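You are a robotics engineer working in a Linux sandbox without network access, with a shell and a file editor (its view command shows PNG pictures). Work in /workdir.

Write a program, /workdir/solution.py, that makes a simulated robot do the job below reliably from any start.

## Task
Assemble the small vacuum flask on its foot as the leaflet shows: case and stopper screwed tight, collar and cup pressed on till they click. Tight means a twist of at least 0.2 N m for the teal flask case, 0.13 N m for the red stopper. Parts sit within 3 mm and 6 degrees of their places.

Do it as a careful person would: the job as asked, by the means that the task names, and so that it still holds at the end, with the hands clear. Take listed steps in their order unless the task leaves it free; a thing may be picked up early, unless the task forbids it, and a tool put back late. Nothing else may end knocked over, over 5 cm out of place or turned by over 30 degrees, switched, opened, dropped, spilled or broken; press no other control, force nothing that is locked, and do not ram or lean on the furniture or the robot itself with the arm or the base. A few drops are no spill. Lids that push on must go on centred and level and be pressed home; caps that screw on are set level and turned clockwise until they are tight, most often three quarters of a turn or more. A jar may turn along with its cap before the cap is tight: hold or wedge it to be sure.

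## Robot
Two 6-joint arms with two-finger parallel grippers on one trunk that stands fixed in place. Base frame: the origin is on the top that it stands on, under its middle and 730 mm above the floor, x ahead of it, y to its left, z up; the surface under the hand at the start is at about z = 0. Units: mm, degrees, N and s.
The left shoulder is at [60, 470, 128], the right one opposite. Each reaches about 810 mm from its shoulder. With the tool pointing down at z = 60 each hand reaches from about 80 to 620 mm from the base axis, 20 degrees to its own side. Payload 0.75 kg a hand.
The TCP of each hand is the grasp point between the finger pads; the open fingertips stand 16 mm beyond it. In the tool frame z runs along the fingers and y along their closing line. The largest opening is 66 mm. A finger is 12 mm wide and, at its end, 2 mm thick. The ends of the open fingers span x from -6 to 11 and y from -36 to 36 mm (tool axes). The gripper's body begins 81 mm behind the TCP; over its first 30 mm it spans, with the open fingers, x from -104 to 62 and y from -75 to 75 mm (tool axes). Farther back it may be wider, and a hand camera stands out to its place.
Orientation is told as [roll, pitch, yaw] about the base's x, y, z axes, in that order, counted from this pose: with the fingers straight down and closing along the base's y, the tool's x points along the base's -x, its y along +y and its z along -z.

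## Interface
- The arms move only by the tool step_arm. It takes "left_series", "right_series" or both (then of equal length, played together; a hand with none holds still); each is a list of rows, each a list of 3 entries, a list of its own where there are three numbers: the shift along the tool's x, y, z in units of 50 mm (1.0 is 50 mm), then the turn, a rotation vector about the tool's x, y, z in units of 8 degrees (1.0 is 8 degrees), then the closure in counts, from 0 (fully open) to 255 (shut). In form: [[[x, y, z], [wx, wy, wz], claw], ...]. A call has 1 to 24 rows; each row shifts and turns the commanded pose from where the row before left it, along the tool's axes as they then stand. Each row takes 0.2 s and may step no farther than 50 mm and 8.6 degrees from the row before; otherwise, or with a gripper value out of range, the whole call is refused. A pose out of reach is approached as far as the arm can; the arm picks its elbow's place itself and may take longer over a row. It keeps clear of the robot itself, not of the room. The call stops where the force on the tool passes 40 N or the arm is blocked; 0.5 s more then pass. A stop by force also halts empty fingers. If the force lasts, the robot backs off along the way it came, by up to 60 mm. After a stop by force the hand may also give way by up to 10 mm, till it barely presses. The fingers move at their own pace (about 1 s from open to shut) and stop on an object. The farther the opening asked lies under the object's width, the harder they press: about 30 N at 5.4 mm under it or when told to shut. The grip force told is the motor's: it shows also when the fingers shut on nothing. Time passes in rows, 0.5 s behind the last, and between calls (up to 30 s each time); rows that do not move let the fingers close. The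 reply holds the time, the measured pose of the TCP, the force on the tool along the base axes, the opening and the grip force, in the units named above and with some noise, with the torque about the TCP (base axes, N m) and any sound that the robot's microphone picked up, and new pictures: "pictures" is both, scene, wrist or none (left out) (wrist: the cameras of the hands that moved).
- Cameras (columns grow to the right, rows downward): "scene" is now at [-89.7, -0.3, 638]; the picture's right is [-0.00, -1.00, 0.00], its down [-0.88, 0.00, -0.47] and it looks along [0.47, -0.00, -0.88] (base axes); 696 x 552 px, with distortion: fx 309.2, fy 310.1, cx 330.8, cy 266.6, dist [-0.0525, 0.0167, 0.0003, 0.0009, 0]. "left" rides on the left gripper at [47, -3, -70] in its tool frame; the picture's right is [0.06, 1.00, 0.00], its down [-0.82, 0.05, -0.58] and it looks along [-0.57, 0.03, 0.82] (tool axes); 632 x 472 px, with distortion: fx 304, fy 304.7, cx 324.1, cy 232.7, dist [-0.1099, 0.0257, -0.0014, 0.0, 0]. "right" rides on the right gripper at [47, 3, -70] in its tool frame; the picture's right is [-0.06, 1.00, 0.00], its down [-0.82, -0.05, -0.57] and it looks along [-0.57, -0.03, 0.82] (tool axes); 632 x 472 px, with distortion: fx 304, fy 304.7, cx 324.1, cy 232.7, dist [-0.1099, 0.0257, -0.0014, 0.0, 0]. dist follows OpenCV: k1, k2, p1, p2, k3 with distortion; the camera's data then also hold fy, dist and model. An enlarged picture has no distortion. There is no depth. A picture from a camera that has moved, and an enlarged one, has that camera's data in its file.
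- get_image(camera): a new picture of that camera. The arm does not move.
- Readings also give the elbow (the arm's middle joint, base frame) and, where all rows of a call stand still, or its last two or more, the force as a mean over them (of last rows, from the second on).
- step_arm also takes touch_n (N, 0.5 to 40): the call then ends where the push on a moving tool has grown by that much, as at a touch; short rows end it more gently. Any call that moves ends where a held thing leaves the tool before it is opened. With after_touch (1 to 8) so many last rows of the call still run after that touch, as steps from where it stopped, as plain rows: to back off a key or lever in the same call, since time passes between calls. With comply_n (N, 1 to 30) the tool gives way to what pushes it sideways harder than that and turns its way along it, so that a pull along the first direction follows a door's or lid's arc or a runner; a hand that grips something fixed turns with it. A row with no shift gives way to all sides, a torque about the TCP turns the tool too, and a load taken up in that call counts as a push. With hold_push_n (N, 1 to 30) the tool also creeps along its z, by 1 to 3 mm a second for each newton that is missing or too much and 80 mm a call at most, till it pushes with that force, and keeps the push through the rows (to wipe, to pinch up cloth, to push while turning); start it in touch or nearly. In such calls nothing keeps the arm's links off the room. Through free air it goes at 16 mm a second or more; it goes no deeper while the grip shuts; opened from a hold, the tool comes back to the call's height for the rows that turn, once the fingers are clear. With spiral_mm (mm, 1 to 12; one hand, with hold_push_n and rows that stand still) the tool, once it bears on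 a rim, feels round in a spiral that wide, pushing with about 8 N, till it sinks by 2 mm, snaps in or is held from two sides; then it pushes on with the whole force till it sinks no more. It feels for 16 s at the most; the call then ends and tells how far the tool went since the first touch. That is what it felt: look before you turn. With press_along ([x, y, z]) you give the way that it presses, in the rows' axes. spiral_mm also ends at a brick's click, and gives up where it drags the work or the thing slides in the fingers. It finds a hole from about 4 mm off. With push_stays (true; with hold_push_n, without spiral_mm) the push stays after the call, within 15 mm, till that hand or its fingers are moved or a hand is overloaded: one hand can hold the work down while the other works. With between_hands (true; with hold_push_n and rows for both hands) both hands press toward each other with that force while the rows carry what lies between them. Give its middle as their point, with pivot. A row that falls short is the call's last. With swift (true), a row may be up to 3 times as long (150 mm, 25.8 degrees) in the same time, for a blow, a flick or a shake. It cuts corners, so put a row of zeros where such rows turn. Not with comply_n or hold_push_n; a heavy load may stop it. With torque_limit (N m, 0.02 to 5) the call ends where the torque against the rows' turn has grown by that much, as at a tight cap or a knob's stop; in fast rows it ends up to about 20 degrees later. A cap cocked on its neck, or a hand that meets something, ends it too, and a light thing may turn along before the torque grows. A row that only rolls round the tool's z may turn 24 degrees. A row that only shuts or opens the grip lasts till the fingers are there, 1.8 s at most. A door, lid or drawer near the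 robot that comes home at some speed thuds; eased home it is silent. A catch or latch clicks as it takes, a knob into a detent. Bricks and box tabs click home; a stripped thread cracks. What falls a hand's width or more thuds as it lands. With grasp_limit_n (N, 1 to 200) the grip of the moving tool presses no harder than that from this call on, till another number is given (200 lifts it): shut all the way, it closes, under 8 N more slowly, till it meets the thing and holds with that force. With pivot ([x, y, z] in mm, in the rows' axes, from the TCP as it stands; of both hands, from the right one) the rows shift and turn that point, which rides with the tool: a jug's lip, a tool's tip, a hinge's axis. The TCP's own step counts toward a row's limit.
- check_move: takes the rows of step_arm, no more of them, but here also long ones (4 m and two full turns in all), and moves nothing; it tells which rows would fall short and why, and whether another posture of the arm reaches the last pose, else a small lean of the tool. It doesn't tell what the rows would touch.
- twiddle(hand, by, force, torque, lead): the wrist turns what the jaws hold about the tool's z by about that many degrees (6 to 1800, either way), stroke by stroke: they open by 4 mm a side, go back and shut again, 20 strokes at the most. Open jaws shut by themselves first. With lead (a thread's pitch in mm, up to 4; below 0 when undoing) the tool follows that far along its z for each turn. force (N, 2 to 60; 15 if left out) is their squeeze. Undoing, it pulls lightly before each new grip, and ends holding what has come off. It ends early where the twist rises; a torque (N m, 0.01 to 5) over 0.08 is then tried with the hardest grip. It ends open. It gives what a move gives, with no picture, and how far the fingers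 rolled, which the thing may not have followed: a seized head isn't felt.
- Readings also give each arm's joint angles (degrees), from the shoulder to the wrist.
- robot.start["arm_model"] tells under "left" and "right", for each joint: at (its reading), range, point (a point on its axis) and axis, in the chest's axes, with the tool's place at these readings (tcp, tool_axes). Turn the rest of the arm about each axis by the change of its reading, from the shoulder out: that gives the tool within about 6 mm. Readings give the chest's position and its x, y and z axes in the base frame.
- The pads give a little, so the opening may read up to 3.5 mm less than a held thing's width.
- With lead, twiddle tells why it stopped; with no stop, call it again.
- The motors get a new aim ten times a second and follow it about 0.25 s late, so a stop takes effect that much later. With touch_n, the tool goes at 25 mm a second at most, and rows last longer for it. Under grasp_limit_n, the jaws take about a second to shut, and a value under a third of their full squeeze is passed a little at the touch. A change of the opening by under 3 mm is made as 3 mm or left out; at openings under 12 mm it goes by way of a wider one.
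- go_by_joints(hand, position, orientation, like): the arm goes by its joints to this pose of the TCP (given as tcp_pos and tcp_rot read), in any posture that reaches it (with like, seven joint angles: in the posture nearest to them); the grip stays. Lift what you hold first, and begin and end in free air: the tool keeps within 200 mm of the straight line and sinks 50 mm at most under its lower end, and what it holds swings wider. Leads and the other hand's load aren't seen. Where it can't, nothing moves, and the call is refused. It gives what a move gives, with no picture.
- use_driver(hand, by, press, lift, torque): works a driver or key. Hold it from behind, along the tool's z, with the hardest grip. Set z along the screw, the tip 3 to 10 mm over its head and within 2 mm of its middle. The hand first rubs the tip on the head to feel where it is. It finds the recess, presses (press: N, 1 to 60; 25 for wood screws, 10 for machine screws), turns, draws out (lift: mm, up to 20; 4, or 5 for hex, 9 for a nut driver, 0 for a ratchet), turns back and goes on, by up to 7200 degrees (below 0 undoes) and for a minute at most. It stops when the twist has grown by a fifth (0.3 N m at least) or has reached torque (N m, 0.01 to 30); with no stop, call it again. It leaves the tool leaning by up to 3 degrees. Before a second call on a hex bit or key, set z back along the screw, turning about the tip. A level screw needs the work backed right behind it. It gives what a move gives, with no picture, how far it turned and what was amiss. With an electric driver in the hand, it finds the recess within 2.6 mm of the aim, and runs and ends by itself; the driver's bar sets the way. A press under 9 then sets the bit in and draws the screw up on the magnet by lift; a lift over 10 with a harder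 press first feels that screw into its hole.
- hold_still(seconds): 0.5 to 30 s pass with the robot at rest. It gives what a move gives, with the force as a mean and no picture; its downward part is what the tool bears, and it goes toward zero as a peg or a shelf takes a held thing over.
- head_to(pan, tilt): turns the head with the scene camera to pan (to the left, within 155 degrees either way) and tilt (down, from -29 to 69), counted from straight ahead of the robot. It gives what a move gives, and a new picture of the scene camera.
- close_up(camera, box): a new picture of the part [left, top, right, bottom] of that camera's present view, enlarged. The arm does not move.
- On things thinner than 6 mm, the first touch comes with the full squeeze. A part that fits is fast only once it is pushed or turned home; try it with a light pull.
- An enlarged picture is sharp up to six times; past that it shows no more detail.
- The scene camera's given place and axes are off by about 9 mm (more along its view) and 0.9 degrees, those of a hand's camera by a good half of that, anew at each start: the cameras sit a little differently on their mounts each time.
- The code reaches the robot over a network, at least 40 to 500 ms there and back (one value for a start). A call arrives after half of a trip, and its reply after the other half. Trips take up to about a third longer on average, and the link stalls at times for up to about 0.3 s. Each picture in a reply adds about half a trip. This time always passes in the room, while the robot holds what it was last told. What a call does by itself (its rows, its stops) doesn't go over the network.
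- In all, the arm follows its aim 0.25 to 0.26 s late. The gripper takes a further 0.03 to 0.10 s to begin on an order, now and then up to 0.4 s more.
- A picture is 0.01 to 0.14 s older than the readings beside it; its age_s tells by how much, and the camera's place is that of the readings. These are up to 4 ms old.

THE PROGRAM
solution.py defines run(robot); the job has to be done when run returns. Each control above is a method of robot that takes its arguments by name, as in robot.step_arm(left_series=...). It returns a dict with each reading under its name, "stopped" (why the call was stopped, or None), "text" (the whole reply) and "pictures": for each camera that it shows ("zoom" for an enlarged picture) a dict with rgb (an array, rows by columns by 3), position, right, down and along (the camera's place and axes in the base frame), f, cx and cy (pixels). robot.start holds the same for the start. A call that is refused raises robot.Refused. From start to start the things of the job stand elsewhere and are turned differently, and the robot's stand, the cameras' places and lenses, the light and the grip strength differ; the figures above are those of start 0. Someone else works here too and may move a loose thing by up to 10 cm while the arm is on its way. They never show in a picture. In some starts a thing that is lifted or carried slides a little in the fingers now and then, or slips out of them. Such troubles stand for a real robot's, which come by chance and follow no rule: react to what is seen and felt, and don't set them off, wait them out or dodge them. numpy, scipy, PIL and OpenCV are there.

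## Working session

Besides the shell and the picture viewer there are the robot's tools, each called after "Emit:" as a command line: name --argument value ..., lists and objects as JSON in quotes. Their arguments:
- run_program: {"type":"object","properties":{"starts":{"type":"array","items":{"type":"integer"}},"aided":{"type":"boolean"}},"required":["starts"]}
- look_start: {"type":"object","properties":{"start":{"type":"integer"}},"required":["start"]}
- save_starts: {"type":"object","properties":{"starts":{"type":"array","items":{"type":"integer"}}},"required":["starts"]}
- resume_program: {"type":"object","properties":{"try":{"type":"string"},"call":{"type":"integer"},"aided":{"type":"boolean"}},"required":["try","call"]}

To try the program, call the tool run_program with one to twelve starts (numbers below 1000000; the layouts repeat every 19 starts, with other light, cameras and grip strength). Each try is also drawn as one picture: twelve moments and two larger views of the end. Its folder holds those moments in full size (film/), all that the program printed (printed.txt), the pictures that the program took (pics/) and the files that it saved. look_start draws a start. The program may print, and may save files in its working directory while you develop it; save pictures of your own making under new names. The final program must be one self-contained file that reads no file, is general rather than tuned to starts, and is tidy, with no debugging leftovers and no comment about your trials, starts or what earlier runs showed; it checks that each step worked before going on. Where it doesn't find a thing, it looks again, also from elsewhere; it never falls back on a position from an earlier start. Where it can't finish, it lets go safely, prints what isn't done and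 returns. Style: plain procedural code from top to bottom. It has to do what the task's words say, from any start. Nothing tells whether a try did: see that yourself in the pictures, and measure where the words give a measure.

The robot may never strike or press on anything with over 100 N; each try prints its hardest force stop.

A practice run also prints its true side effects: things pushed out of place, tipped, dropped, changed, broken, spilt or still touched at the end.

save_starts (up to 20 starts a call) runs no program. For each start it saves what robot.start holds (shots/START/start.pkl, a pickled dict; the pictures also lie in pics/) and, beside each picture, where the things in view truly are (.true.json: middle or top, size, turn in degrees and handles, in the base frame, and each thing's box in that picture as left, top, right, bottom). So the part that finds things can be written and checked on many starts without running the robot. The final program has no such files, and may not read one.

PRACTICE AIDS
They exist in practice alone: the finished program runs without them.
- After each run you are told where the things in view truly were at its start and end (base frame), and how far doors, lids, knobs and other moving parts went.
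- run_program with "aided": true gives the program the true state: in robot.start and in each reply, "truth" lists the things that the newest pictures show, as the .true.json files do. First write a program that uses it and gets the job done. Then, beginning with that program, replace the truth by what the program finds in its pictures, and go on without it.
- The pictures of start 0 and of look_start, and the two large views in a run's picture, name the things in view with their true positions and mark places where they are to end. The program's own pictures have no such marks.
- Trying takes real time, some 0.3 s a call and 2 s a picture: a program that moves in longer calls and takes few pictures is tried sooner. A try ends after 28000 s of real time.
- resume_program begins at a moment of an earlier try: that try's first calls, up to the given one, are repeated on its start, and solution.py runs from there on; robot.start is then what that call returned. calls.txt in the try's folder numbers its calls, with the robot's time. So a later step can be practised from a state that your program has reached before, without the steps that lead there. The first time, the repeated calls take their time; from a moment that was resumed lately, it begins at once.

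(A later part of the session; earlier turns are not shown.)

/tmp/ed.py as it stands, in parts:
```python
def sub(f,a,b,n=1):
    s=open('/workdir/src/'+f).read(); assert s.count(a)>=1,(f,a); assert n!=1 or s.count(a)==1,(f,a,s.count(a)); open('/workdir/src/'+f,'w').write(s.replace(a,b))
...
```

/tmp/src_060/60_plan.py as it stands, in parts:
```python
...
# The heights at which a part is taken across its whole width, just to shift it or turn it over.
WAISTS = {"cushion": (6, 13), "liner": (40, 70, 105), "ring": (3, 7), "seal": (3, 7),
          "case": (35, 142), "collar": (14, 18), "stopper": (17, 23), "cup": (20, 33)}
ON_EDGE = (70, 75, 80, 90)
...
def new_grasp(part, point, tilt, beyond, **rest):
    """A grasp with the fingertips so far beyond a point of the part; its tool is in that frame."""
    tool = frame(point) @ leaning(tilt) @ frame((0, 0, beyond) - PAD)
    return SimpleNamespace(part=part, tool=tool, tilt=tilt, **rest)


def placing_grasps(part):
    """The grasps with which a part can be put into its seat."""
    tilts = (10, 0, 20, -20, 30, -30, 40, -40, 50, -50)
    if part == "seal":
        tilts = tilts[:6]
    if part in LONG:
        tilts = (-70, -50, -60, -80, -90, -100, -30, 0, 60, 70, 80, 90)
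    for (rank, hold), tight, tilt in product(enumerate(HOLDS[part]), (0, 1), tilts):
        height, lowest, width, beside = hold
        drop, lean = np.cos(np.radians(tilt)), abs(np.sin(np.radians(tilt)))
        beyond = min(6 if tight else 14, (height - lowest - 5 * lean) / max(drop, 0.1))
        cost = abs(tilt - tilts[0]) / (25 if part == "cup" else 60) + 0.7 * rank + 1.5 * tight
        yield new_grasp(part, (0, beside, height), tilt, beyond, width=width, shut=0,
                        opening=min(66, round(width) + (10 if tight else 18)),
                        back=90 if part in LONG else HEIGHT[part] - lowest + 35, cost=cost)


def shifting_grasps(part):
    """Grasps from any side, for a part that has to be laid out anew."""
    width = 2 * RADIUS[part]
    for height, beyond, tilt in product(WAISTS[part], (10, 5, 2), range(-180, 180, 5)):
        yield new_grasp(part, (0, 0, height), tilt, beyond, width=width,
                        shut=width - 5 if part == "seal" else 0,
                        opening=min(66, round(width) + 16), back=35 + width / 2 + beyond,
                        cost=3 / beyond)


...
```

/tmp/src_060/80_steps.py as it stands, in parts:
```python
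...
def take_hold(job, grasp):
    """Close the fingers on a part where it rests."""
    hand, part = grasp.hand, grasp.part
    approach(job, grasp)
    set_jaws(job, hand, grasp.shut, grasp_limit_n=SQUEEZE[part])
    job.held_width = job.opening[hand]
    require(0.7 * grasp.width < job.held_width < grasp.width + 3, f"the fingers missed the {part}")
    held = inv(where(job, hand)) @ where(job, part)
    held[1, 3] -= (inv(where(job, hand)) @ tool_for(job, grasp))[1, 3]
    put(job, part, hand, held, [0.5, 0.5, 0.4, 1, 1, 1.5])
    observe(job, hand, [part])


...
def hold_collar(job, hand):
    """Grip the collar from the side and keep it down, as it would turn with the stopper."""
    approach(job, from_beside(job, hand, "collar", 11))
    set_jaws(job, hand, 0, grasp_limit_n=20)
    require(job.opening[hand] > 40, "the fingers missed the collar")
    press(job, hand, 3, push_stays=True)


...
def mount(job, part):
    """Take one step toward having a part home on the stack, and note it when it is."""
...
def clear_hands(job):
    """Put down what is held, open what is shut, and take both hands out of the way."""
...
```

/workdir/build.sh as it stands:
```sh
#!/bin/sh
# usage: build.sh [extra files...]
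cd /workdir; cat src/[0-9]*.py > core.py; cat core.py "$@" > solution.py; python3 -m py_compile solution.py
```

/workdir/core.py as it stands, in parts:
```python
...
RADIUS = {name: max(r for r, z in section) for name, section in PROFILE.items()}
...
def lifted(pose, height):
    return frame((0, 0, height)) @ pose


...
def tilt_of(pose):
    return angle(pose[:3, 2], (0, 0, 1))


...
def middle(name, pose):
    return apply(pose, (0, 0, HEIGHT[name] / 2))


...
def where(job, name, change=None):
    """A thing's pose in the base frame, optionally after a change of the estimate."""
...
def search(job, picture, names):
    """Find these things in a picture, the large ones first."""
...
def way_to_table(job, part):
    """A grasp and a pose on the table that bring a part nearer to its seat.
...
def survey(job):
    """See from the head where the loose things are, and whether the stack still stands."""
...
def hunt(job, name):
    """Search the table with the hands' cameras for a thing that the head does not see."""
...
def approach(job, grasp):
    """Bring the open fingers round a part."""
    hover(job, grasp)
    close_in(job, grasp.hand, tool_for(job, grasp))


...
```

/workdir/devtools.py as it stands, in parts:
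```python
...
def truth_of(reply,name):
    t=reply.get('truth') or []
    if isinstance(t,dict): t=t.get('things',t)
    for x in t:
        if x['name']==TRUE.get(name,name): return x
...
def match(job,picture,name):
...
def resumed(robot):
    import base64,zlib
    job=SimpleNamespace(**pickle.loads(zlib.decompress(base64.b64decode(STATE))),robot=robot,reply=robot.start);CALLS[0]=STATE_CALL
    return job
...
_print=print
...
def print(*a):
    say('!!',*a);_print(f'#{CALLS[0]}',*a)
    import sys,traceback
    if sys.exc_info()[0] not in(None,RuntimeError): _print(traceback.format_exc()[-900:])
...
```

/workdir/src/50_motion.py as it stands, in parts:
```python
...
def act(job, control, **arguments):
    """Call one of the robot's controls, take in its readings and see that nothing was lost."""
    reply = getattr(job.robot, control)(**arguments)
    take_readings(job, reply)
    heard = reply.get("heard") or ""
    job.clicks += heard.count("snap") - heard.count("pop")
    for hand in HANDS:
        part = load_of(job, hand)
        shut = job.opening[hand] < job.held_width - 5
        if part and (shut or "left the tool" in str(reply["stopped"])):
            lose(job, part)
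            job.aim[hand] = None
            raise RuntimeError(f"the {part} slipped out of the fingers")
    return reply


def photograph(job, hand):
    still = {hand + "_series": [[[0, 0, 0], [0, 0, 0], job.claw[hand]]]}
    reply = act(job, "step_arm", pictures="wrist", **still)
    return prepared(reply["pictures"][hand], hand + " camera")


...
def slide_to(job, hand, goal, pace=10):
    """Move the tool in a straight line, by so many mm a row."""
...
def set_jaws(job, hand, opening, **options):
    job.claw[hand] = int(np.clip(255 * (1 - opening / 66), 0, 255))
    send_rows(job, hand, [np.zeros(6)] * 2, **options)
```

View /tmp/a.png

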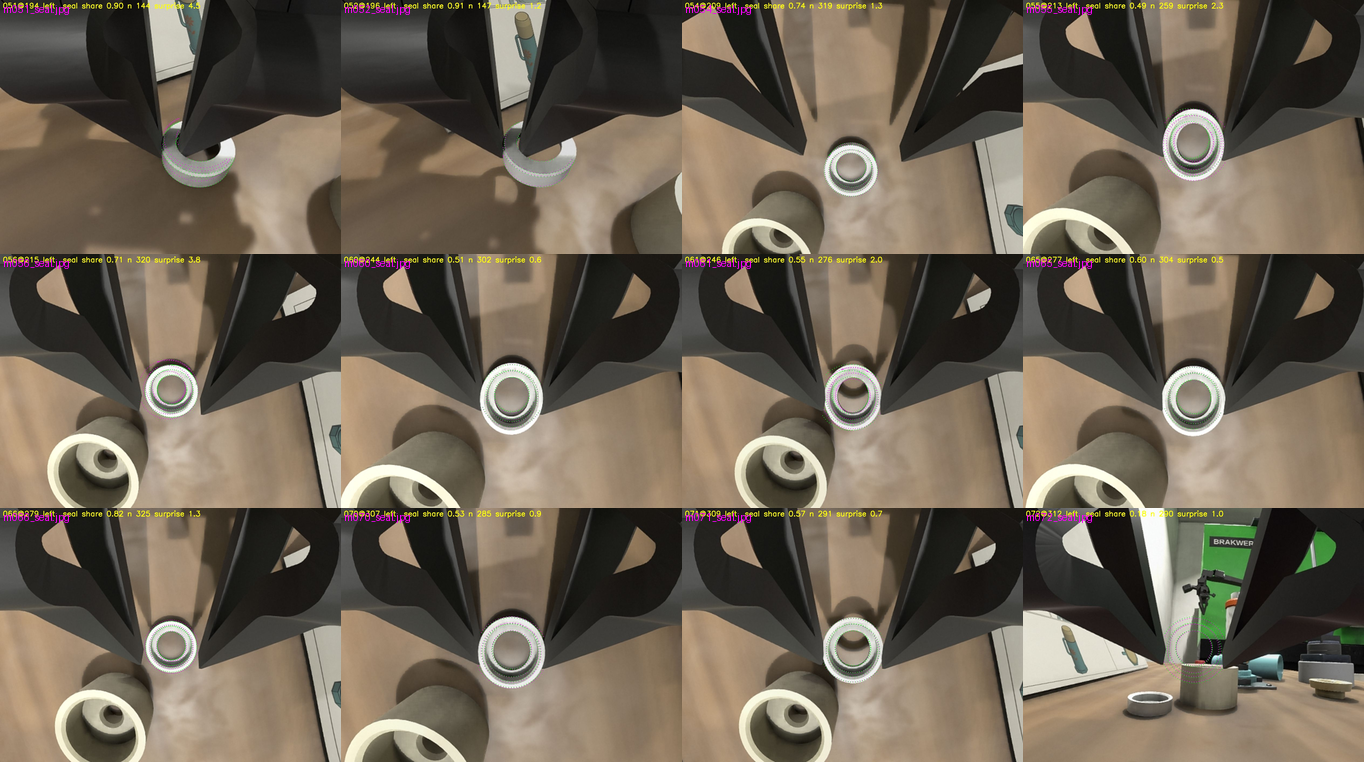

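```bash
cd /workdir && cat mkstate.py; ls runs/062_start107/state*.pkl | head -14; ls dev | tr '\n' ' '; cat dev/$(ls -t dev | grep -v recal | head -1) | head -40
```

```text
import sys,pickle,base64,zlib,numpy as np
d=pickle.load(open(sys.argv[1],'rb'))
if isinstance(d,tuple): d=d[2]
if not d.get('lens'): d['lens']={h:dict(f=304,fy=304.7,cx=324,cy=233,dist=[-.11,.026,0,0,0],size=np.array([632,472])) for h in('left','right')}
open('/tmp/state.py','w').write(f"STATE={base64.b64encode(zlib.compress(pickle.dumps(d)))!r}\nSTATE_CALL={sys.argv[2]}\n")
runs/062_start107/state009.pkl
runs/062_start107/state085.pkl
runs/062_start107/state1022.pkl
runs/062_start107/state1055.pkl
runs/062_start107/state1085.pkl
runs/062_start107/state1105.pkl
runs/062_start107/state1125.pkl
runs/062_start107/state1155.pkl
runs/062_start107/state1174.pkl
runs/062_start107/state1236.pkl
runs/062_start107/state1267.pkl
runs/062_start107/state129.pkl
runs/062_start107/state1297.pkl
runs/062_start107/state177.pkl
base0.py kin.py recal.py vis0.py def cam_axes(c): return np.array([c['right'],c['down'],c['along']])
def project(c,P):
    d=(np.asarray(P,float)-c['position'])@cam_axes(c).T
    x=d[...,:2]/np.maximum(d[...,2:],1e-3)
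    if 'dist' in c:
        r2=np.minimum((x*x).sum(-1,keepdims=True),3);x=x*(1+c['dist'][0]*r2+c['dist'][1]*r2*r2)
    return x*[c['f'],c.get('fy',c['f'])]+[c['cx'],c['cy']]
def hidden(profile,P,eye,margin=0.4):
    a=np.asarray(profile,float);b=np.roll(a,-1,0);d=eye-P;L=np.linalg.norm(d,axis=1)[:,None];d=d/L
    px,py,pz=P.T[:,:,None];dx,dy,dz=d.T[:,:,None]
    flat=np.abs(b[:,1]-a[:,1])<1e-6
    out=np.zeros(len(P),bool)
    with np.errstate(all='ignore'):
        t=(a[flat,1]-pz)/dz;r=np.hypot(px+t*dx,py+t*dy)
        out|=((t>margin)&((r-a[flat,0])*(r-b[flat,0])<0)).any(1)
        a,b=a[~flat],b[~flat];k=(b[:,0]-a[:,0])/(b[:,1]-a[:,1]);r0=a[:,0]+k*(pz-a[:,1])
        A=dx*dx+dy*dy-(k*dz)**2;B=px*dx+py*dy-r0*k*dz;C=px*px+py*py-r0*r0;D=np.sqrt(B*B-A*C)
        for t in((-B-D)/A,(-B+D)/A):
            z=pz+t*dz;out|=((t>margin)&(t<L)&((z-a[:,1])*(z-b[:,1])<0)).any(1)
    return out
def outline(profile,eye,gap=2.0):
    """returns points, tangents, and (vertex index, next weight, phi)"""
    a=np.asarray(profile,float);b=np.roll(a,-1,0);t=b-a;ln=np.linalg.norm(t,axis=1);t=t/ln[:,None]
    n=np.c_[t[:,1],-t[:,0]];rho=np.hypot(eye[0],eye[1]);ph0=np.arctan2(eye[1],eye[0])
    P=[];T=[];N=[];I=[]
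    for i,(r,z) in enumerate(a):
        if r>0.5:
            ph=np.linspace(0,2*np.pi,max(12,int(2*np.pi*r/gap)),endpoint=False)
            f0,f1=[m[0]*(rho*np.cos(ph-ph0)-r)+m[1]*(eye[2]-z)>0 for m in(n[i-1],n[i])]
            ph=ph[(f0!=f1)|(f0&(n[i-1]@n[i]<0.88))];c,s=np.cos(ph),np.sin(ph);m=n[i-1]+n[i];m=m/np.linalg.norm(m)
            P.append(np.c_[r*c,r*s,z+0*c]);T.append(np.c_[-s,c,0*c]);N.append(np.c_[m[0]*c,m[0]*s,m[1]+0*c]);I.append(np.c_[i+0*c,0*c,ph])
        if n[i,0]>0.05 and rho>1e-6:
            cs=(r-n[i,1]*(eye[2]-z)/n[i,0])/rho
            if abs(cs)<1:
                k=max(1,int(ln[i]/gap*1.5));u=(np.arange(k)+.5)/k;rz=a[i]+u[:,None]*(b[i]-a[i])
                for ph in(ph0+np.arccos(cs),ph0-np.arccos(cs)):
                    c,s=np.cos(ph),np.sin(ph)
                    P.append(np.c_[rz[:,0]*c,rz[:,0]*s,rz[:,1]]);T.append(np.tile([t[i,0]*c,t[i,0]*s,t[i,1]],(k,1)));N.append(np.tile([n[i,0]*c,n[i,0]*s,n[i,1]],(k,1)));I.append(np.c_[i+0*u,u,ph+0*u])
    P,T,N,I=map(np.vstack,(P,T,N,I))
    ok=~hidden(profile,P+0.15*N,eye,0.01)
```

```bash
cd /workdir && awk '/> mount seal/{f=1} f' runs/062_start115/dev.txt | grep -vE "survey|> lower" | sed -E "s/step_arm //; s/\{'(left|right)_series': /{/; s/ +/ /g; s/ sd \[.*//; s/ [0-9.]+s l / /; s/ open .*//" | cut -c1-120 | sed -n '12,62p'
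```

```text
 054@221 left seal share 0.63 n 199 surprise 0.8 step [-0.02 0.17 0.39 -0.05 0.02 0.03]
 #222 {2} at [262.7 69.2 25.6] F [1.3, -0.4, 0.7]
 #223 {1} at [261.7 70. 20.8] F [1.8, -0.9, 1.5]
 #224 {1} at [261.5 69.8 18.5] F [-0.3, -0.3, 2.8]
 CLOSE seal left [-0.2 0.4 -0.6] calls 3
 #225 {2, 'grasp_limit_n': 10} at [260.1 70.3 17.1] F [0.0, 2.1, 10.3]
 055@226 left seal share 0.63 n 149 surprise 3.2 step [0.58 1.73 1.37 0.36 0.2 2.3 ]
 #227 {4} at [259.8 71.8 48.8] F [-0.5, 0.9, -1.8]
 056@228 left seal share 0.73 n 149 surprise 0.9 step [-0.37 0.28 3.28 -0.86 -0.12 1.05]
< pick None cpu 2.3
> insert
 #229 {9} at [263. 20.6 211.7] F [-2.2, 4.3, -2.1]
 057@230 left seal share 0.65 n 142 surprise 0.8 step [-0.51 -0.16 2.88 -0.07 -0.19 0.02]
 058@230 left foot share 0.93 n 98 surprise 1.4 step [-0.1 -0.36 -1.14 -0.04 -0.01 -0.1 ]
 059@230 left ring share 0.88 n 233 surprise 1.4 step [ 0.21 -0.43 0.18 -0.11 0.14 0.01]
 060@230 left liner share 0.84 n 114 surprise 0.9 step [ 0.03 0.16 1.14 0. -0.02 -0. ]
 #231 {2} at seat+[ 0.4 0.4 28.1] 0.3deg F [-1.7, 5.1, -1.9]
 #232 {1} at seat+[ 0.6 -0.2 22.9] 0.2deg F [-0.1, -1.3, 0.6]
 #233 {1} at seat+[ 0.7 0.2 17.3] 0.3deg F [0.5, -0.8, 1.5]
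 #234 {1} at seat+[ 0.6 0.9 11.8] 0.6deg F [0.3, -1.5, 2.2]
< lower 11.839690555508952 cpu 0.0
 061@235 left seal share 0.60 n 151 surprise 0.5 step [ 0.38 0.5 -1.56 -0.03 -0.53 0.39]
 062@235 left foot share 0.91 n 129 surprise 1.6 step [-0.02 0.51 -0.99 0.1 0.02 -0.01]
 063@235 left ring share 0.88 n 76 surprise 0.5 step [-0.08 0.02 -0.11 -0.03 -0.09 0.01]
 #236 {2} at seat+[-0.7 1.6 16.1] 0.4deg F [-1.8, 4.1, -1.8]
 #237 {1} at seat+[ 0.1 0.5 16.4] 0.5deg F [-2.8, 4.4, -1.6]
 #238 {1} at seat+[ 0.7 -1.2 12.4] 0.7deg F [1.1, -2.1, 1.8]
 #239 {1} at seat+[ 0.3 0.1 12. ] 0.5deg F [0.8, -1.1, 0.9]
 #240 {1} at seat+[0.1 0.7 9.1] 0.3deg F [1.2, -2.9, 1.9]
< lower 9.111915896959971 cpu 0.0
 #241 {1} at seat+[-0.3 -1.1 7.7] 0.4deg F [1.6, -4.3, 7.9]
 #242 {1} at seat+[-1.1 0.4 7.7] 0.1deg F [-1.1, 1.1, 3.0]
 #243 {1} at seat+[-0.5 0.6 7.5] 0.2deg F [-1.2, 1.9, 2.9]
 #244 {1} at seat+[ 1.1 -1.2 8.4] 0.8deg F [0.6, -1.0, 3.9]
 #245 {1} at seat+[ 0.7 -0.8 8. ] 0.7deg F [0.8, -3.1, 3.9]
 #246 {1} at seat+[-0.7 0.4 7.7] 0.2deg F [-0.3, -1.0, 4.0]
 #247 {1} at seat+[-0.3 0.7 7.7] 0.2deg F [-2.0, 2.0, 1.0]
 #248 {1} at seat+[0.3 1.1 8. ] 0.5deg F [-1.5, 2.6, 1.4]
 #249 {1} at seat+[0.9 0. 8.1] 0.6deg F [-1.2, 1.6, 0.1]
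 #250 {1} at seat+[-0.2 -1.6 8.5] 0.7deg F [0.8, -1.7, 0.9]
 #251 {1} at seat+[-0.3 -1.1 8.3] 0.6deg F [0.7, -1.2, 4.0]
 #252 {1} at seat+[-0.6 -1. 8.2] 0.5deg F [0.8, -3.3, 6.4]
 #253 {1} at seat+[-0.7 -1.2 8.2] 0.7deg F [2.6, -4.5, 9.5]
< lower 8.15191669594509 cpu 0.0
 #254 {2} at seat+[ 0.1 0.7 20.7] 0.7deg F [-2.6, 5.0, -1.6]
 #255 {2} at [262.9 13.2 208.4] F [2.7, -4.4, 2.0]
 065@256 left seal share 0.56 n 147 surprise 0.4 step [ 0.21 0.19 -1.16 0.32 0.22 -0.3 ]
 066@256 left foot share 0.97 n 92 surprise 1.7 step [-0.51 -0.85 -0.42 -0.12 0.08 -0.02]
 067@256 left ring share 0.94 n 225 surprise 3.1 step [ 0.12 -0.58 0. -0.01 0.08 0.03]
 068@256 left liner share 0.65 n 108 surprise 1.1 step [ 0.07 0.04 0.2 -0.03 0.07 0.01]
 #257 {2} at seat+[ 0.3 2.8 29.6] 0.1deg F [-2.8, 4.4, -2.3]
```

```bash
cd /workdir && python3 - <<'E'
import glob,re
for d in sorted(glob.glob('runs/05[4-9]_*')+glob.glob('runs/06*')):
    t=open(d+'/dev.txt').read().split('\n');out=[];last=None
    for i,l in enumerate(t):
        if l.startswith('< way_to_seat part=seal'): out.append('t'+re.search(r'tilt=(\S+)',l)[1]);arm=1
        if 'grasp_limit_n' in l and out and arm:
            m=re.search(r'at \[ *\S+ +\S+ +([\d.]+) *\].*open (\S+)',l);arm=0
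            if m: out.append(f'z{m[1]} o{m[2]}')
        if re.match(r'> lower \w+ seal -1',l): last=1
        if l.startswith('< lower') and last: out.append(f'L{float(l.split()[2]):.1f}');last=None
        if l.startswith('< way_to_table') and 'seal' in l: out.append('T')
        if l.startswith('!!') and 'seal' in l: out.append('!'+l.split('seal')[1][:6])
    print(d[5:8]+d[14:],' '.join(out)[:110],end=' || ')
E
cd runs/062_start115; grep -E "seal share" dev.txt | sed -n '3,16p' | cut -c1-60; python3 - <<'E'
import cv2,glob,numpy as np
fs=sorted(glob.glob('m0[5-9]*_seal.jpg'))[2:14]
ims=[]
for f in fs:
    im=cv2.imread(f);h,w=im.shape[:2]
    c=im[340:740,380:880].copy();cv2.putText(c,f[:4],(5,30),0,1,(0,255,255),2);ims.append(cv2.resize(c,None,fx=.68,fy=.68,interpolation=cv2.INTER_AREA))
cv2.imwrite('/tmp/a.png',np.vstack([np.hstack(ims[i:i+4]) for i in(0,4,8)]))
E
```

```text
05453 t10 ! is no t10 z19.1 o8.5 L6.6 || 05573 t10 z19.1 o8.0 L6.1 || 05580 t20 z20.2 o8.8 L4.4 || 05584 t10 z19.2 o8.1 L8.1 L8.0 L1.3 || 05655 t10 z18.7 o8.6 L7.1 || 05671 t10 z19.5 o8.1 L5.4 || 05675 t10 z19.4 o8.1 L7.0 || 05678 t20 z20.7 o9.0 L8.3 L4.6 || 05683 t10 z17.7 o8.7 L7.3 || 05695 t-30 z17.4 o11.2 L1.3 || 05758 t-20 z17.7 o8.9 L6.6 || 05760 t10 z18. o8.1 L1.6 || 05762 t20 z19.1 o9.0 ! slipp t30 z19.6 o9.4 L4.4 || 05766 t30 z20.4 o9.7 L3.1 || 05767 t30 z19.7 o9.6 L3.9 || 05768 t20 z19.7 o8.4 L5.1 || 05769 t10 z19.2 o8.2 L5.9 || 05770 t20 z19.7 o8.5 L4.8 || 05782 t10 z18.7 o8.1 L6.1 || 05872 t10 z19. o9.0 L5.8 || 05874 t10 z18.6 o8.6 L6.6 || 05877 t-20 z18.7 o8.9 L2.4 || 05879 t10 z18.5 o8.2 L7.4 || 05881 t20 z18.9 o8.7 L4.4 || 05885 t30 z21. o8.8 L1.9 || 05886 !, case || 05887 t20 z20.9 o8.6 L2.6 || 05888 t10 z17.5 o8.5 L7.4 || 05889 t20 z18.7 o8.5 L6.2 || 05986 t30 z20.2 o9.7 L1.9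 || 05990 t10 z17.7 o8.5 L7.5 L7.8 L7.5 || 06086 t30 z22. o9.7 L0.6 || 06090 t10 z20. o8.2 L4.7 || 061100 t20 z20.5 o8.7 L3.3 || 061101 t10 z18.9 o8.2 L6.5 || 061102 t10 z19.8 o8.5 L7.1 || 061103 t10 z20.4 o8.2 L4.5 || 06191 t10 z19.7 o8.4 L5.3 || 06192 t10 z22.2 o8.0 ! slipp t10 z20.2 o8.0 L8.4 L6.3 || 06193 t10 z18.1 o9.0 L6.8 || 06194 t10 z20. o8.3 L5.2 || 06196 t-20 z20.2 o8.6 L2.0 || 06197 t20 z19.8 o9.0 L4.3 || 06198 t10 z18. o7.9 L7.6 L7.4 || 06199 t20 z20.3 o9.0 L4.1 || 062104 t30 z21.4 o9.8 ! can't t30 z20.1 o9.1 L1.1 || 062105 t30 z21.1 o9.6 L1.1 || 062106 t20 z19.6 o8.6 L4.3 || 062107 t10 z17.9 o8.4 ! slipp T T T T T T T T t10 T z27.2 o31.3 ! sits  T ! slipp T t10 T z28.4 o31.1 ! sits  T T T T || 062108 t20 z19.9 o8.4 L3.3 || 062109 t10 z19. o8.3 L5.7 || 062110 t10 z18.8 o8.4 L5.6 || 062111 t10 z19.6 o8.0 L5.6 || 062112 t10 z18.5 o8.2 L7.0 || 062113 t10 z19.7 o8.1 L3.2 || 062114 t-30 z19.7 o10.7 L1.8 || 062115 t-20 z17.1 o9.1 L8.2 L8.2 L8.3 ! does  ! slipp t10 z19.4 o8.4 L8.3 L8.2 L9.7 ! does  t10 z19.5 o8.0 ! slipp T  ||     055@226 left  seal share 0.63 n 149 surprise 3.2 step [0
    056@228 left  seal share 0.73 n 149 surprise 0.9 step [-
    057@230 left  seal share 0.65 n 142 surprise 0.8 step [-
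    061@235 left  seal share 0.60 n 151 surprise 0.5 step [ 
    065@256 left  seal share 0.56 n 147 surprise 0.4 step [ 
    069@262 left  seal share 0.58 n 147 surprise 0.4 step [ 
    073@272 left  seal share 0.56 n 148 surprise 0.4 step [ 
    077@279 left  seal share 0.58 n 147 surprise 0.3 step [ 
    081@296 left  seal share 0.69 n 289 surprise 1.3 step [ 
    082@298 left  seal share 0.74 n 238 surprise 1.7 step [-
    083@304 left  seal share 0.81 n 147 surprise 2.4 step [-
    084@306 left  seal share 0.82 n 147 surprise 0.5 step [-
    085@308 left  seal share 0.76 n 147 surprise 0.5 step [-
    089@314 left  seal share 0.77 n 146 surprise 0.4 step [-
```

View /tmp/a.png

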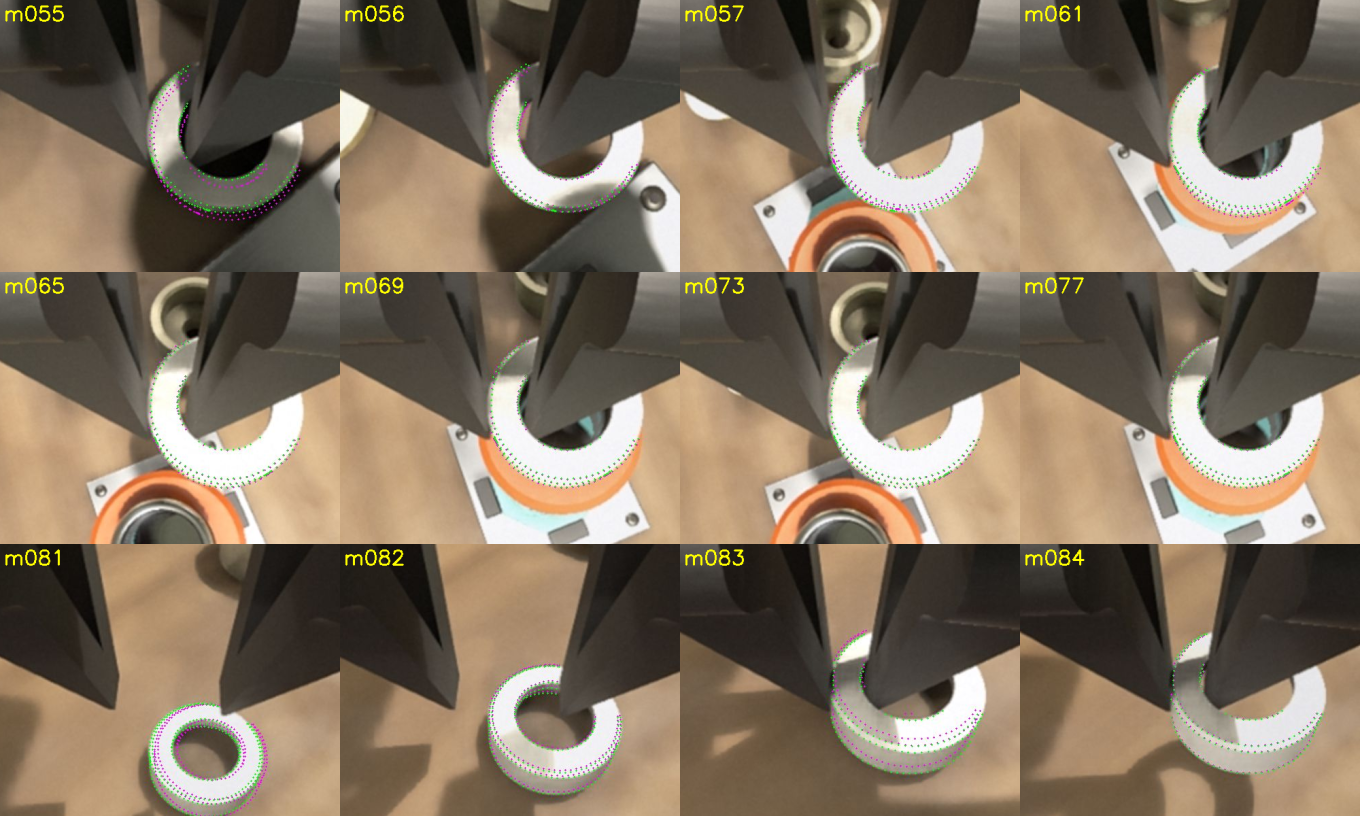

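```bash
cd /workdir && ls runs/062_start107/state2*.pkl runs/062_start115/state4*.pkl; python3 mkstate.py runs/062_start107/state204.pkl 204 2>&1 | tail -1; cat > dev/t1.py <<'E'
def run(robot):
    job=resumed(robot)
    grasp,place=way_to_table(job,'seal')
    hand=grasp.hand
    approach(job,grasp)
    for w in (36,33,29,25,21,17,13,9,0):
        set_jaws(job,hand,w,grasp_limit_n=10)
        p=photograph(job,hand);cv2.imwrite(f'w{w:02d}.jpg',p['rgb'][::-1,::-1,::-1])
        t=truth_of(job.reply,'seal')
        _print(w,job.opening[hand],job.reply[hand+'_grip_force'],job.reply[hand+'_ft_force'],t and (t['centre'],t['tilt'],t.get('size')))
    slide_to(job,hand,lifted(where(job,hand),35))
    p=photograph(job,hand);cv2.imwrite(f'wz.jpg',p['rgb'][::-1,::-1,::-1])
    _print(job.opening[hand],job.reply[hand+'_grip_force'],truth_of(job.reply,'seal'))
E
./build.sh devtools.py /tmp/state.py dev/t1.py
```

```text
runs/062_start107/state204.pkl
runs/062_start107/state233.pkl
runs/062_start107/state264.pkl
runs/062_start107/state297.pkl
runs/062_start115/state430.pkl
runs/062_start115/state460.pkl
runs/062_start115/state487.pkl
```

Emit:
resume_program --try "062_start107" --call 204 --aided true

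```text
start 107: the program crashed; ended at 372 s after 20 calls; force stops 0; side effects: fl seal is still touched; picture: runs/063_start107/film.png
truly, at the start (base frame, mm): black liner cushion middle [137.0, 228.0, 10.0], turned 5.0 degrees; silvered glass liner middle [347.0, -49.0, 24.0], turned -83.0 degrees; orange shoulder ring middle [217.0, 306.0, 7.0], turned -24.0 degrees; white mouth seal middle [355.0, 207.0, 6.0], turned 86.0 degrees; teal flask case middle [145.0, -93.0, 24.0], turned 49.0 degrees; cream pouring collar middle [94.0, 124.0, 11.0], turned 23.0 degrees; red stopper middle [260.0, -287.0, 15.0], turned 125.0 degrees; cream cup middle [121.0, -232.0, 29.0], turned -12.0 degrees; flask leaflet middle [524.0, 30.0, 133.0], turned -90.0 degrees; flask foot middle [200.0, 30.0, 16.0], turned -90.0 degrees
truly, at the end (base frame, mm): black liner cushion middle [200.0, 30.0, 27.0], turned 39.0 degrees; silvered glass liner middle [200.0, 30.0, 99.0], turned -140.0 degrees; orange shoulder ring middle [200.0, 30.0, 152.0], turned 26.0 degrees; white mouth seal middle [331.0, 195.0, 6.0], turned -96.0 degrees; teal flask case middle [145.0, -93.0, 24.0], turned 49.0 degrees; cream pouring collar middle [94.0, 124.0, 11.0], turned 23.0 degrees; red stopper middle [260.0, -287.0, 15.0], turned 125.0 degrees; cream cup middle [121.0, -232.0, 29.0], turned -12.0 degrees; flask foot middle [200.0, 30.0, 16.0], turned -90.0 degrees; flask leaflet middle [524.0, 30.0, 133.0], turned -90.0 degrees
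36 36.3 1.6 [1.6, -1.4, -1.8] ([331.0, 196.0, 6.0], 180, [38.0, 38.0, 11.0])
33 33.4 1.5 [-0.9, 0.2, 0.6] ([331.0, 196.0, 6.0], 180, [38.0, 38.0, 11.0])
29 29.2 1.1 [-0.8, -0.6, -1.4] ([332.0, 195.0, 6.0], 180, [38.0, 38.0, 11.0])
25 25.0 2.5 [0.7, -0.4, -0.4] ([332.0, 195.0, 6.0], 180, [38.0, 38.0, 11.0])
Traceback (most recent call last):
  File "solution.py", line 2245, in run
    set_jaws(job,hand,w,grasp_limit_n=10)
    ~~~~~~~~^^^^^^^^^^^^^^^^^^^^^^^^^^^^^
  File "solution.py", line 1168, in set_jaws
    send_rows(job, hand, [np.zeros(6)] * 2, **options)
    ~~~~~~~~~^^^^^^^^^^^^^^^^^^^^^^^^^^^^^^^^^^^^^^^^^
  File "solution.py", line 1044, in send_rows
    require(feeling or not reply["stopped"], f"the {hand} arm was stopped: {reply['stopped']}")
    ~~~~~~~^^^^^^^^^^^^^^^^^^^^^^^^^^^^^^^^^^^^^^^^^^^^^^^^^^^^^^^^^^^^^^^^^^^^^^^^^^^^^^^^^^^^
  File "solution.py", line 983, in require
    raise RuntimeError(trouble)
RuntimeError: the left arm was stopped: stopped in row 2 (left hand): the held thing left the tool; the commanded pose is now the measured one
```

```bash
cd /workdir/runs/063_start107 && python3 - <<'E'
import cv2,glob,numpy as np
ims=[cv2.imread(f)[150:400,170:450] for f in sorted(glob.glob('w*.jpg'))[::-1]]
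cv2.imwrite('/tmp/a.png',np.hstack(ims))
E
tail -12 dev.txt | cut -c1-200; grep -o '"name": "white mouth seal"[^}]*}' -r ../../shots/0/pics/*scene*.true.json | head -1 | cut -c1-600
```

```text
  #210 355.4s step_arm l {'left_series': 4} at [333.6 203.8  18.5] F [0.6, -0.7, 1.6] open 54.6 grip 0.2  
  #211 356.2s step_arm l {'left_series': 1} at [333.4 203.   14.6] F [1.1, -0.9, 0.8] open 54.6 grip 0.0  
  #212 357.0s step_arm l {'left_series': 1} at [333.4 202.9  14.2] F [0.7, -0.6, 6.7] open 54.6 grip 0.0  
  #213 357.9s step_arm l {'left_series': 1} at [333.5 203.   14.2] F [0.2, 0.4, 9.6] open 54.6 grip 0.2  
  #214 358.7s go_by_joints l {} at [333.4 203.   14.2] F [0.0, 1.1, 2.3] open 54.6 grip 0.7  
  #215 359.5s step_arm l {'left_series': 1} at [333.1 203.3  14.4] F [-0.1, 0.7, -2.1] open 54.6 grip 0.0  
   CLOSE seal left [-0.6 -0.7  0. ] calls 6
  #216 361.9s step_arm l {'left_series': 2, 'grasp_limit_n': 10} at [333.3 203.4  15. ] F [1.8, -0.8, -1.2] open 36.3 grip 0.8  
  #218 364.0s step_arm l {'left_series': 2, 'grasp_limit_n': 10} at [333.  203.   15.7] F [-0.4, 0.2, -1.5] open 33.2 grip 0.4  
  #220 366.9s step_arm l {'left_series': 2, 'grasp_limit_n': 10} at [333.4 202.8  16.6] F [-2.3, 0.0, 0.0] open 29.8 grip 1.9  
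  #222 369.5s step_arm l {'left_series': 2, 'grasp_limit_n': 10} at [334.  202.6  17.5] F [0.0, 1.1, -1.4] open 25.0 grip 2.7  
  #224 371.8s step_arm l {'left_series': 2, 'grasp_limit_n': 10} at [333.5 202.7  17.4] F [0.0, 0.6, -1.1] open 21.4 grip 5.9 stopped in row 2 (left hand): the held thing left the tool; the commanded 
"name": "white mouth seal", "centre": [108.0, 38.0, 6.0], "size": [38.0, 38.0, 11.0], "yaw": -49.0, "tilt": 0, "foot_top_z": [0.0, 11.0], "box": [304, 319, 322, 338]}
```

View /tmp/a.png

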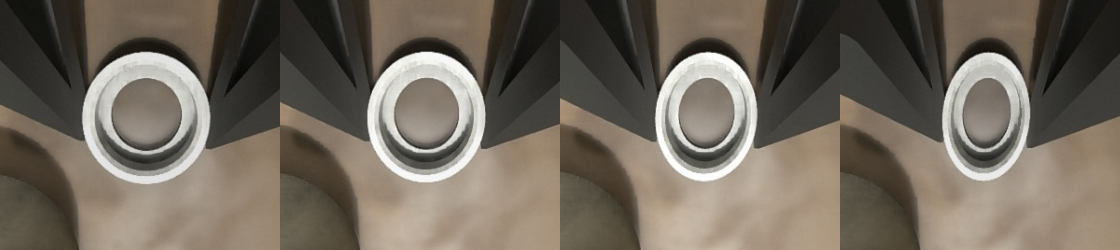

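```bash
cd /workdir && python3 - <<'E'
exec(open('/tmp/ed.py').read())
sub('60_plan.py','''    width = 2 * RADIUS[part]
    for height, beyond, tilt in product(WAISTS[part], (10, 5, 2), range(-180, 180, 5)):
        yield new_grasp(part, (0, 0, height), tilt, beyond, width=width,
                        shut=width - 5 if part == "seal" else 0,
                        opening=min(66, round(width) + 16), back=35 + width / 2 + beyond,
                        cost=3 / beyond)
''','''    if part == "seal":
        yield from placing_grasps(part)
        for beside, tilt in product((-16, 16), range(125, 236, 5)):
            yield new_grasp(part, (0, beside, 0), tilt, 5.3, width=6, opening=26, back=42, cost=0)
        return
    width = 2 * RADIUS[part]
    for height, beyond, tilt in product(WAISTS[part], (10, 5, 2), range(-180, 180, 5)):
        yield new_grasp(part, (0, 0, height), tilt, beyond, width=width, cost=3 / beyond,
                        opening=min(66, round(width) + 16), back=35 + width / 2 + beyond)
''')
sub('60_plan.py','''"ring": (3, 7), "seal": (3, 7),
          "case": (35, 142), "collar"''','''"ring": (3, 7), "case": (35, 142),
          "collar"''')
sub('60_plan.py','width=width, shut=0,\n','width=width,\n')
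sub('60_plan.py','''        tilts = tilts[:6]
''','''        # The more the finger inside it leans, the farther its tip is from the liner's rim.
        tilts = (30, -30, 20, -20, 10, 0)
''')
sub('60_plan.py','''        cost = abs(tilt - tilts[0]) / (25 if part == "cup" else 60) + 0.7 * rank + 1.5 * tight
''','''        cost = abs(tilt - tilts[0]) / (25 if part == "cup" else 60) + 0.7 * rank + 1.5 * tight
        if part == "seal":
            cost = tilts.index(tilt) / 3 + 1.5 * tight
''')
sub('80_steps.py','set_jaws(job, hand, grasp.shut, grasp_limit_n','set_jaws(job, hand, 0, grasp_limit_n')
sub('50_motion.py','shut = job.opening[hand] < job.held_width - 5','shut = job.opening[hand] < max(job.held_width - 5, job.held_width / 2)')
E
cat > dev/t2.py <<'E'
def run(robot):
    job=resumed(robot)
    for i in range(ROUNDS):
        try:
            if i: clear_hands(job);survey(job)
            if 'seal' in job.done: break
            if 'seal' not in job.pose: hunt(job,'seal')
            t=truth_of(job.reply,'seal');_print('est',middle('seal',where(job,'seal')).round(),round(tilt_of(where(job,'seal'))),t and (t['centre'],t['tilt']))
            mount(job,'seal')
        except RuntimeError as e:
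            print('Trouble',e);job.failed.append(job.grasp)
    _print(job.done)
ROUNDS=5
E
./build.sh devtools.py /tmp/state.py dev/t2.py
```

```text
(no output)
```

Emit:
resume_program --try "062_start107" --call 204 --aided true

```text
start 107: the program crashed; ended at 367 s after 17 calls; force stops 0; side effects: none; picture: runs/064_start107/film.png
truly, at the start (base frame, mm): black liner cushion middle [137.0, 228.0, 10.0], turned 5.0 degrees; silvered glass liner middle [347.0, -49.0, 24.0], turned -83.0 degrees; orange shoulder ring middle [217.0, 306.0, 7.0], turned -24.0 degrees; white mouth seal middle [355.0, 207.0, 6.0], turned 86.0 degrees; teal flask case middle [145.0, -93.0, 24.0], turned 49.0 degrees; cream pouring collar middle [94.0, 124.0, 11.0], turned 23.0 degrees; red stopper middle [260.0, -287.0, 15.0], turned 125.0 degrees; cream cup middle [121.0, -232.0, 29.0], turned -12.0 degrees; flask leaflet middle [524.0, 30.0, 133.0], turned -90.0 degrees; flask foot middle [200.0, 30.0, 16.0], turned -90.0 degrees
truly, at the end (base frame, mm): black liner cushion middle [200.0, 30.0, 27.0], turned 39.0 degrees; silvered glass liner middle [200.0, 30.0, 99.0], turned -140.0 degrees; orange shoulder ring middle [200.0, 30.0, 152.0], turned 26.0 degrees; white mouth seal middle [331.0, 200.0, 6.0], turned -83.0 degrees; teal flask case middle [145.0, -93.0, 24.0], turned 49.0 degrees; cream pouring collar middle [94.0, 124.0, 11.0], turned 23.0 degrees; red stopper middle [260.0, -287.0, 15.0], turned 125.0 degrees; cream cup middle [121.0, -232.0, 29.0], turned -12.0 degrees; burnt flower die middle [170.0, 640.0, 16.0], turned -90.0 degrees; silver foil guide middle [210.0, 820.0, 40.0], turned -90.0 degrees; new flower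 die middle [210.0, 820.0, 32.0], turned -90.0 degrees; black die frame middle [210.0, 820.0, 29.0], turned -90.0 degrees
est [330. 195.   5.] 180 ([331.0, 196.0, 6.0], 180)
#215 Trouble the seal slipped out of the fingers
Traceback (most recent call last):
  File "solution.py", line 2249, in run
    if i: clear_hands(job);survey(job)
                           ~~~~~~^^^^^
  File "solution.py", line 2201, in g
    r=f(job,*a,**k)
  File "solution.py", line 1597, in survey
    locate(job, picture)
    ~~~~~~^^^^^^^^^^^^^^
  File "solution.py", line 1584, in locate
    search(job, look_closer(job, part), [part])
                ~~~~~~~~~~~^^^^^^^^^^^
  File "solution.py", line 1567, in look_closer
    centre = np.clip(centre, 80, np.array(lens["rgb"].shape[1::-1]) - 81)
                                          ~~~~^^^^^^^
KeyError: 'rgb'
```

```bash
cd /workdir && sed -E "s/step_arm //; s/\{'(left|right)_series': /{/; s/ +/ /g" runs/064_start107/dev.txt | cut -c1-200; sed -i "s/job=SimpleNamespace(\*\*pickle.loads(zlib.decompress(base64.b64decode(STATE))),robot=robot,reply=robot.start);CALLS\[0\]=STATE_CALL/&;job.lens['scene']['rgb']=np.zeros((552,696,3),np.uint8)/" devtools.py; cat > /tmp/crop.py <<'E'
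import cv2,glob,sys,numpy as np
fs=sys.argv[1:];ims=[]
for f in fs:
    im=cv2.imread(f)
    c=im[280:800,340:940].copy();cv2.putText(c,f.split('/')[-1][:4],(5,40),0,1.4,(0,255,255),2);ims.append(cv2.resize(c,None,fx=.5,fy=.5,interpolation=cv2.INTER_AREA))
while len(ims)%4: ims.append(0*ims[0])
cv2.imwrite('/tmp/a.png',np.vstack([np.hstack(ims[i:i+4]) for i in range(0,len(ims),4)]))
E
python3 /tmp/crop.py runs/064_start107/m*_seal.jpg
```

```text
> mount seal
> way_to_seat seal
< way_to_seat None cpu 0.0
> way_to_table seal
< way_to_table ['part=seal tilt=235 width=6 opening=26 back=42 cost=1.4 hand=left turn=110', '[280. 245. 19.] axis [-0. -0.98 0.17]'] cpu 3.2
> pick
 #205 342.8s l {2} at [249.5 471.4 279. ] F [2.9, 0.7, 2.3] open 26.0 grip 0.1 
 #206 348.1s l {23} at [329.7 239.7 45.6] F [0.7, -0.1, 1.3] open 26.0 grip 0.0 
 001@207 left seal share 0.69 n 252 surprise 1.2 step [ 0.19 0.05 0.79 -0.01 0.1 -0. ] sd [2.41 2.22 0.74] est-true [-1.03 -0.56 -1.29] tilt 179.9/180
 #208 350.5s l {3} at [322.6 222.6 31.8] F [0.6, -0.7, 1.5] open 26.0 grip 0.1 
 002@209 left seal share 0.70 n 211 surprise 1.2 step [-0. -0.6 -0.03 0.07 0.07 0.18] sd [0.27 0.72 0.28] est-true [-0.95 -1.17 -0.49] tilt 179.9/180
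 #210 352.5s l {2} at [317.9 207.4 25.3] F [1.3, 0.1, 0.5] open 26.0 grip 0.2 
 #211 353.4s l {1} at [317.2 207.2 20.9] F [0.4, -0.3, 1.1] open 26.0 grip 0.1 
 #212 354.2s l {1} at [317.3 207.3 19.9] F [0.5, 0.2, 0.7] open 26.0 grip 0.1 
 CLOSE seal left [-0.3 0.1 0.2] calls 3
 #213 356.4s l {2, 'grasp_limit_n': 10} at [317.6 206.7 19.5] F [0.6, -0.1, 3.8] open 6.5 grip 8.2 
 003@214 left seal share 0.72 n 104 surprise 1.5 step [ 0.43 1.49 -0.31 0.59 0.3 0.14] sd [0.52 0.6 0.61] est-true [-1.03 -0.37 -0.21] tilt 179.3/179
LOST 215 stopped in row 4 (left hand): the held thing left the tool; the commanded pose is now the measured one None [('left', array([316., 208., 51.]), 0.0), ('right', array([ 248., -473., 280.]), 65
!! Trouble the seal slipped out of the fingers
 #216 360.4s go_by_joints l {} at [315.6 207.6 51.2] F [0.7, -1.6, 0.2] open 0.0 grip 4.0 
 #217 365.9s l {24} at [249.6 469.5 279. ] F [0.2, -0.4, -2.0] open 0.0 grip 4.0 
> survey
```

View /tmp/a.png

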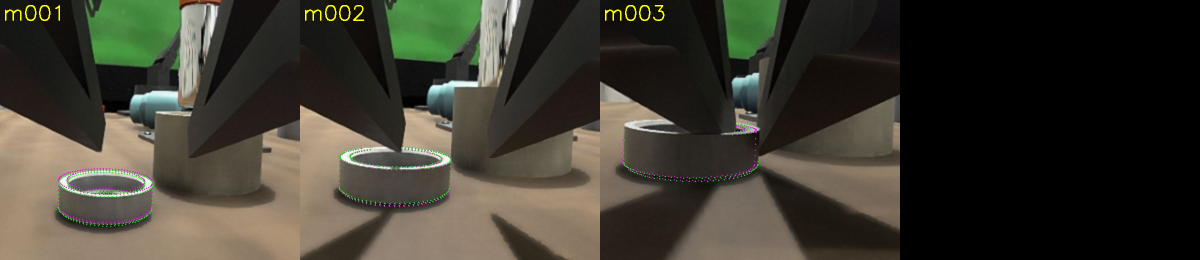

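```bash
cd /workdir && python3 - <<'E'
exec(open('/tmp/ed.py').read())
sub('60_plan.py','''        for beside, tilt in product((-16, 16), range(125, 236, 5)):
            yield new_grasp(part, (0, beside, 0), tilt, 5.3, width=6, opening=26, back=42, cost=0)
''','''        for beside, lean in product((-16, 16), range(-35, 36, 5)):
            yield new_grasp(part, (0, beside, 0), 180 + lean, 5.5, width=5, opening=26, back=42,
                            cost=abs(lean) / 10)
''')
E
./build.sh devtools.py /tmp/state.py dev/t2.py
```

```text
(no output)
```

Emit:
resume_program --try "062_start107" --call 204 --aided true

```text
start 107: the program ran to its end; ended at 480 s after 88 calls; force stops 0; side effects: none; picture: runs/065_start107/film.png
truly, at the start (base frame, mm): black liner cushion middle [137.0, 228.0, 10.0], turned 5.0 degrees; silvered glass liner middle [347.0, -49.0, 24.0], turned -83.0 degrees; orange shoulder ring middle [217.0, 306.0, 7.0], turned -24.0 degrees; white mouth seal middle [355.0, 207.0, 6.0], turned 86.0 degrees; teal flask case middle [145.0, -93.0, 24.0], turned 49.0 degrees; cream pouring collar middle [94.0, 124.0, 11.0], turned 23.0 degrees; red stopper middle [260.0, -287.0, 15.0], turned 125.0 degrees; cream cup middle [121.0, -232.0, 29.0], turned -12.0 degrees; flask leaflet middle [524.0, 30.0, 133.0], turned -90.0 degrees; flask foot middle [200.0, 30.0, 16.0], turned -90.0 degrees
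truly, at the end (base frame, mm): black liner cushion middle [200.0, 30.0, 27.0], turned 39.0 degrees; silvered glass liner middle [200.0, 30.0, 99.0], turned -140.0 degrees; orange shoulder ring middle [200.0, 30.0, 152.0], turned 26.0 degrees; white mouth seal middle [546.0, 575.0, 6.0], turned 122.0 degrees; teal flask case middle [145.0, -93.0, 24.0], turned 49.0 degrees; cream pouring collar middle [94.0, 124.0, 11.0], turned 23.0 degrees; red stopper middle [260.0, -287.0, 15.0], turned 125.0 degrees; cream cup middle [121.0, -232.0, 29.0], turned -12.0 degrees; burnt flower die middle [170.0, 640.0, 16.0], turned -90.0 degrees; silver foil guide middle [210.0, 820.0, 40.0], turned -90.0 degrees; new flower die middle [210.0, 820.0, 32.0], turned -90.0 degrees; black die frame middle [210.0, 820.0, 29.0], turned -90.0 degrees
est [330. 195.   5.] 180 ([331.0, 196.0, 6.0], 180)
#220 Trouble the seal slipped out of the fingers
est [423. 323.   5.] 180 ([423.0, 324.0, 6.0], 180)
est [281. 240.  19.] 90 ([281.0, 240.0, 19.0], 90)
#273 Trouble the fingers missed the seal
est [280. 239.  19.] 90 ([256.0, 454.0, 263.0], 135)
#283 Trouble the seal is not where it was
est [267. 140.   6.] 180 ([546.0, 575.0, 6.0], 0)
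#292 Trouble neither hand can take the seal where it lies
['cushion', 'liner', 'ring']
```

```bash
cd /workdir && cat > /tmp/q.sh <<'E'
#!/bin/sh
d=$(ls -d /workdir/runs/0* | tail -1); [ -n "$1" ] && d=$1
grep -E "^< way_to_table|^< way_to_seat part|!!|grasp_limit|SEATED|LOST|CLOSE|^< lower|^> lay_out|$2 share" $d/dev.txt | grep -vE " (foot|ring|liner) share" | sed -E "s/step_arm //; s/\{'(left|right)_series': /{/; s/ +/ /g; s/ cpu.*//; s/part=seal //; s/width=[0-9]* opening=[0-9]* //; s/2, 'grasp_limit_n': //; s/ surprise.*est-true/ e/; s/(\.[0-9])[0-9]{5,}/\1/" | cut -c1-120
E
chmod +x /tmp/q.sh; /tmp/q.sh | head -70
```

```text
< way_to_table ['tilt=145 back=42 cost=4.6 hand=left turn=300', '[280. 246. 19.] axis [-0. -1. 0.]']
 001@207 left seal share 0.65 n 270 e [-0.73 -1.09 -0.38] tilt 180.0/180
 002@209 left seal share 0.70 n 235 e [-0.73 -1.08 -0.58] tilt 180.0/180
 CLOSE seal left [ 0.4 -0.4 -2.6] calls 6
 #216 356.6s l {10} at [320.3 210.9 15. ] F [-1.0, 0.6, 6.3] open 6.1 grip 23.7 
 003@217 left seal share 0.70 n 136 e [-0.5 -0.39 -0.58] tilt 179.2/180
 004@219 left seal share 0.75 n 134 e [-0.81 -0.97 0.21] tilt 178.8/179
> lay_out
LOST 220 stopped in row 19 (left hand): the held thing left the tool; the commanded pose is now the measured one None [(
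!! Trouble the seal slipped out of the fingers
< way_to_table ['tilt=145 back=42 cost=4.8 hand=left turn=310', '[280. 246. 19.] axis [-0. -1. 0.]']
 005@230 left seal share 0.66 n 268 e [ 0.66 -1.4 -0.62] tilt 180.0/180
 006@232 left seal share 0.73 n 237 e [ 0.59 -1.53 -0.83] tilt 180.0/180
 CLOSE seal left [-0.6 -0.5 -3.3] calls 7
 #240 391.6s l {10} at [417.8 339.3 14.6] F [2.0, -0.3, -0.2] open 7.3 grip 12.3 
 007@241 left seal share 0.68 n 145 e [ 0.44 -1.65 -0.51] tilt 179.4/179
 008@243 left seal share 0.72 n 141 e [ 0.12 -2.34 -0.55] tilt 179.0/179
> lay_out
 009@246 left seal share 0.80 n 143 e [-0.53 -0.16 -0.89] tilt 90.0/91
< lower -0.8
< way_to_table ['tilt=145 back=42 cost=4.8 hand=left turn=0', '[280. 245. 19.] axis [-0. -1. -0.]']
 010@265 left seal share 0.76 n 270 e [-1.57 -0.35 -0.98] tilt 90.2/90
 011@267 left seal share 0.77 n 231 e [-1.38 -1.18 -0.02] tilt 90.0/90
 CLOSE seal left [ 0.2 -0.3 -2.5] calls 5
 #273 441.2s l {10} at [294.6 251.2 24.4] F [-2.0, 0.6, 2.5] open 2.1 grip 11.0 
!! Trouble the fingers missed the seal
< way_to_table ['tilt=145 back=42 cost=5.7 hand=left turn=0', '[280. 245. 19.] axis [-0. -1. -0.]']
 012@283 left seal share 0.19 n 248 e [-270.31 -344.13 13.89] tilt 89.8/0
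!! Trouble the seal is not where it was
!! Trouble neither hand can take the seal where it lies
```

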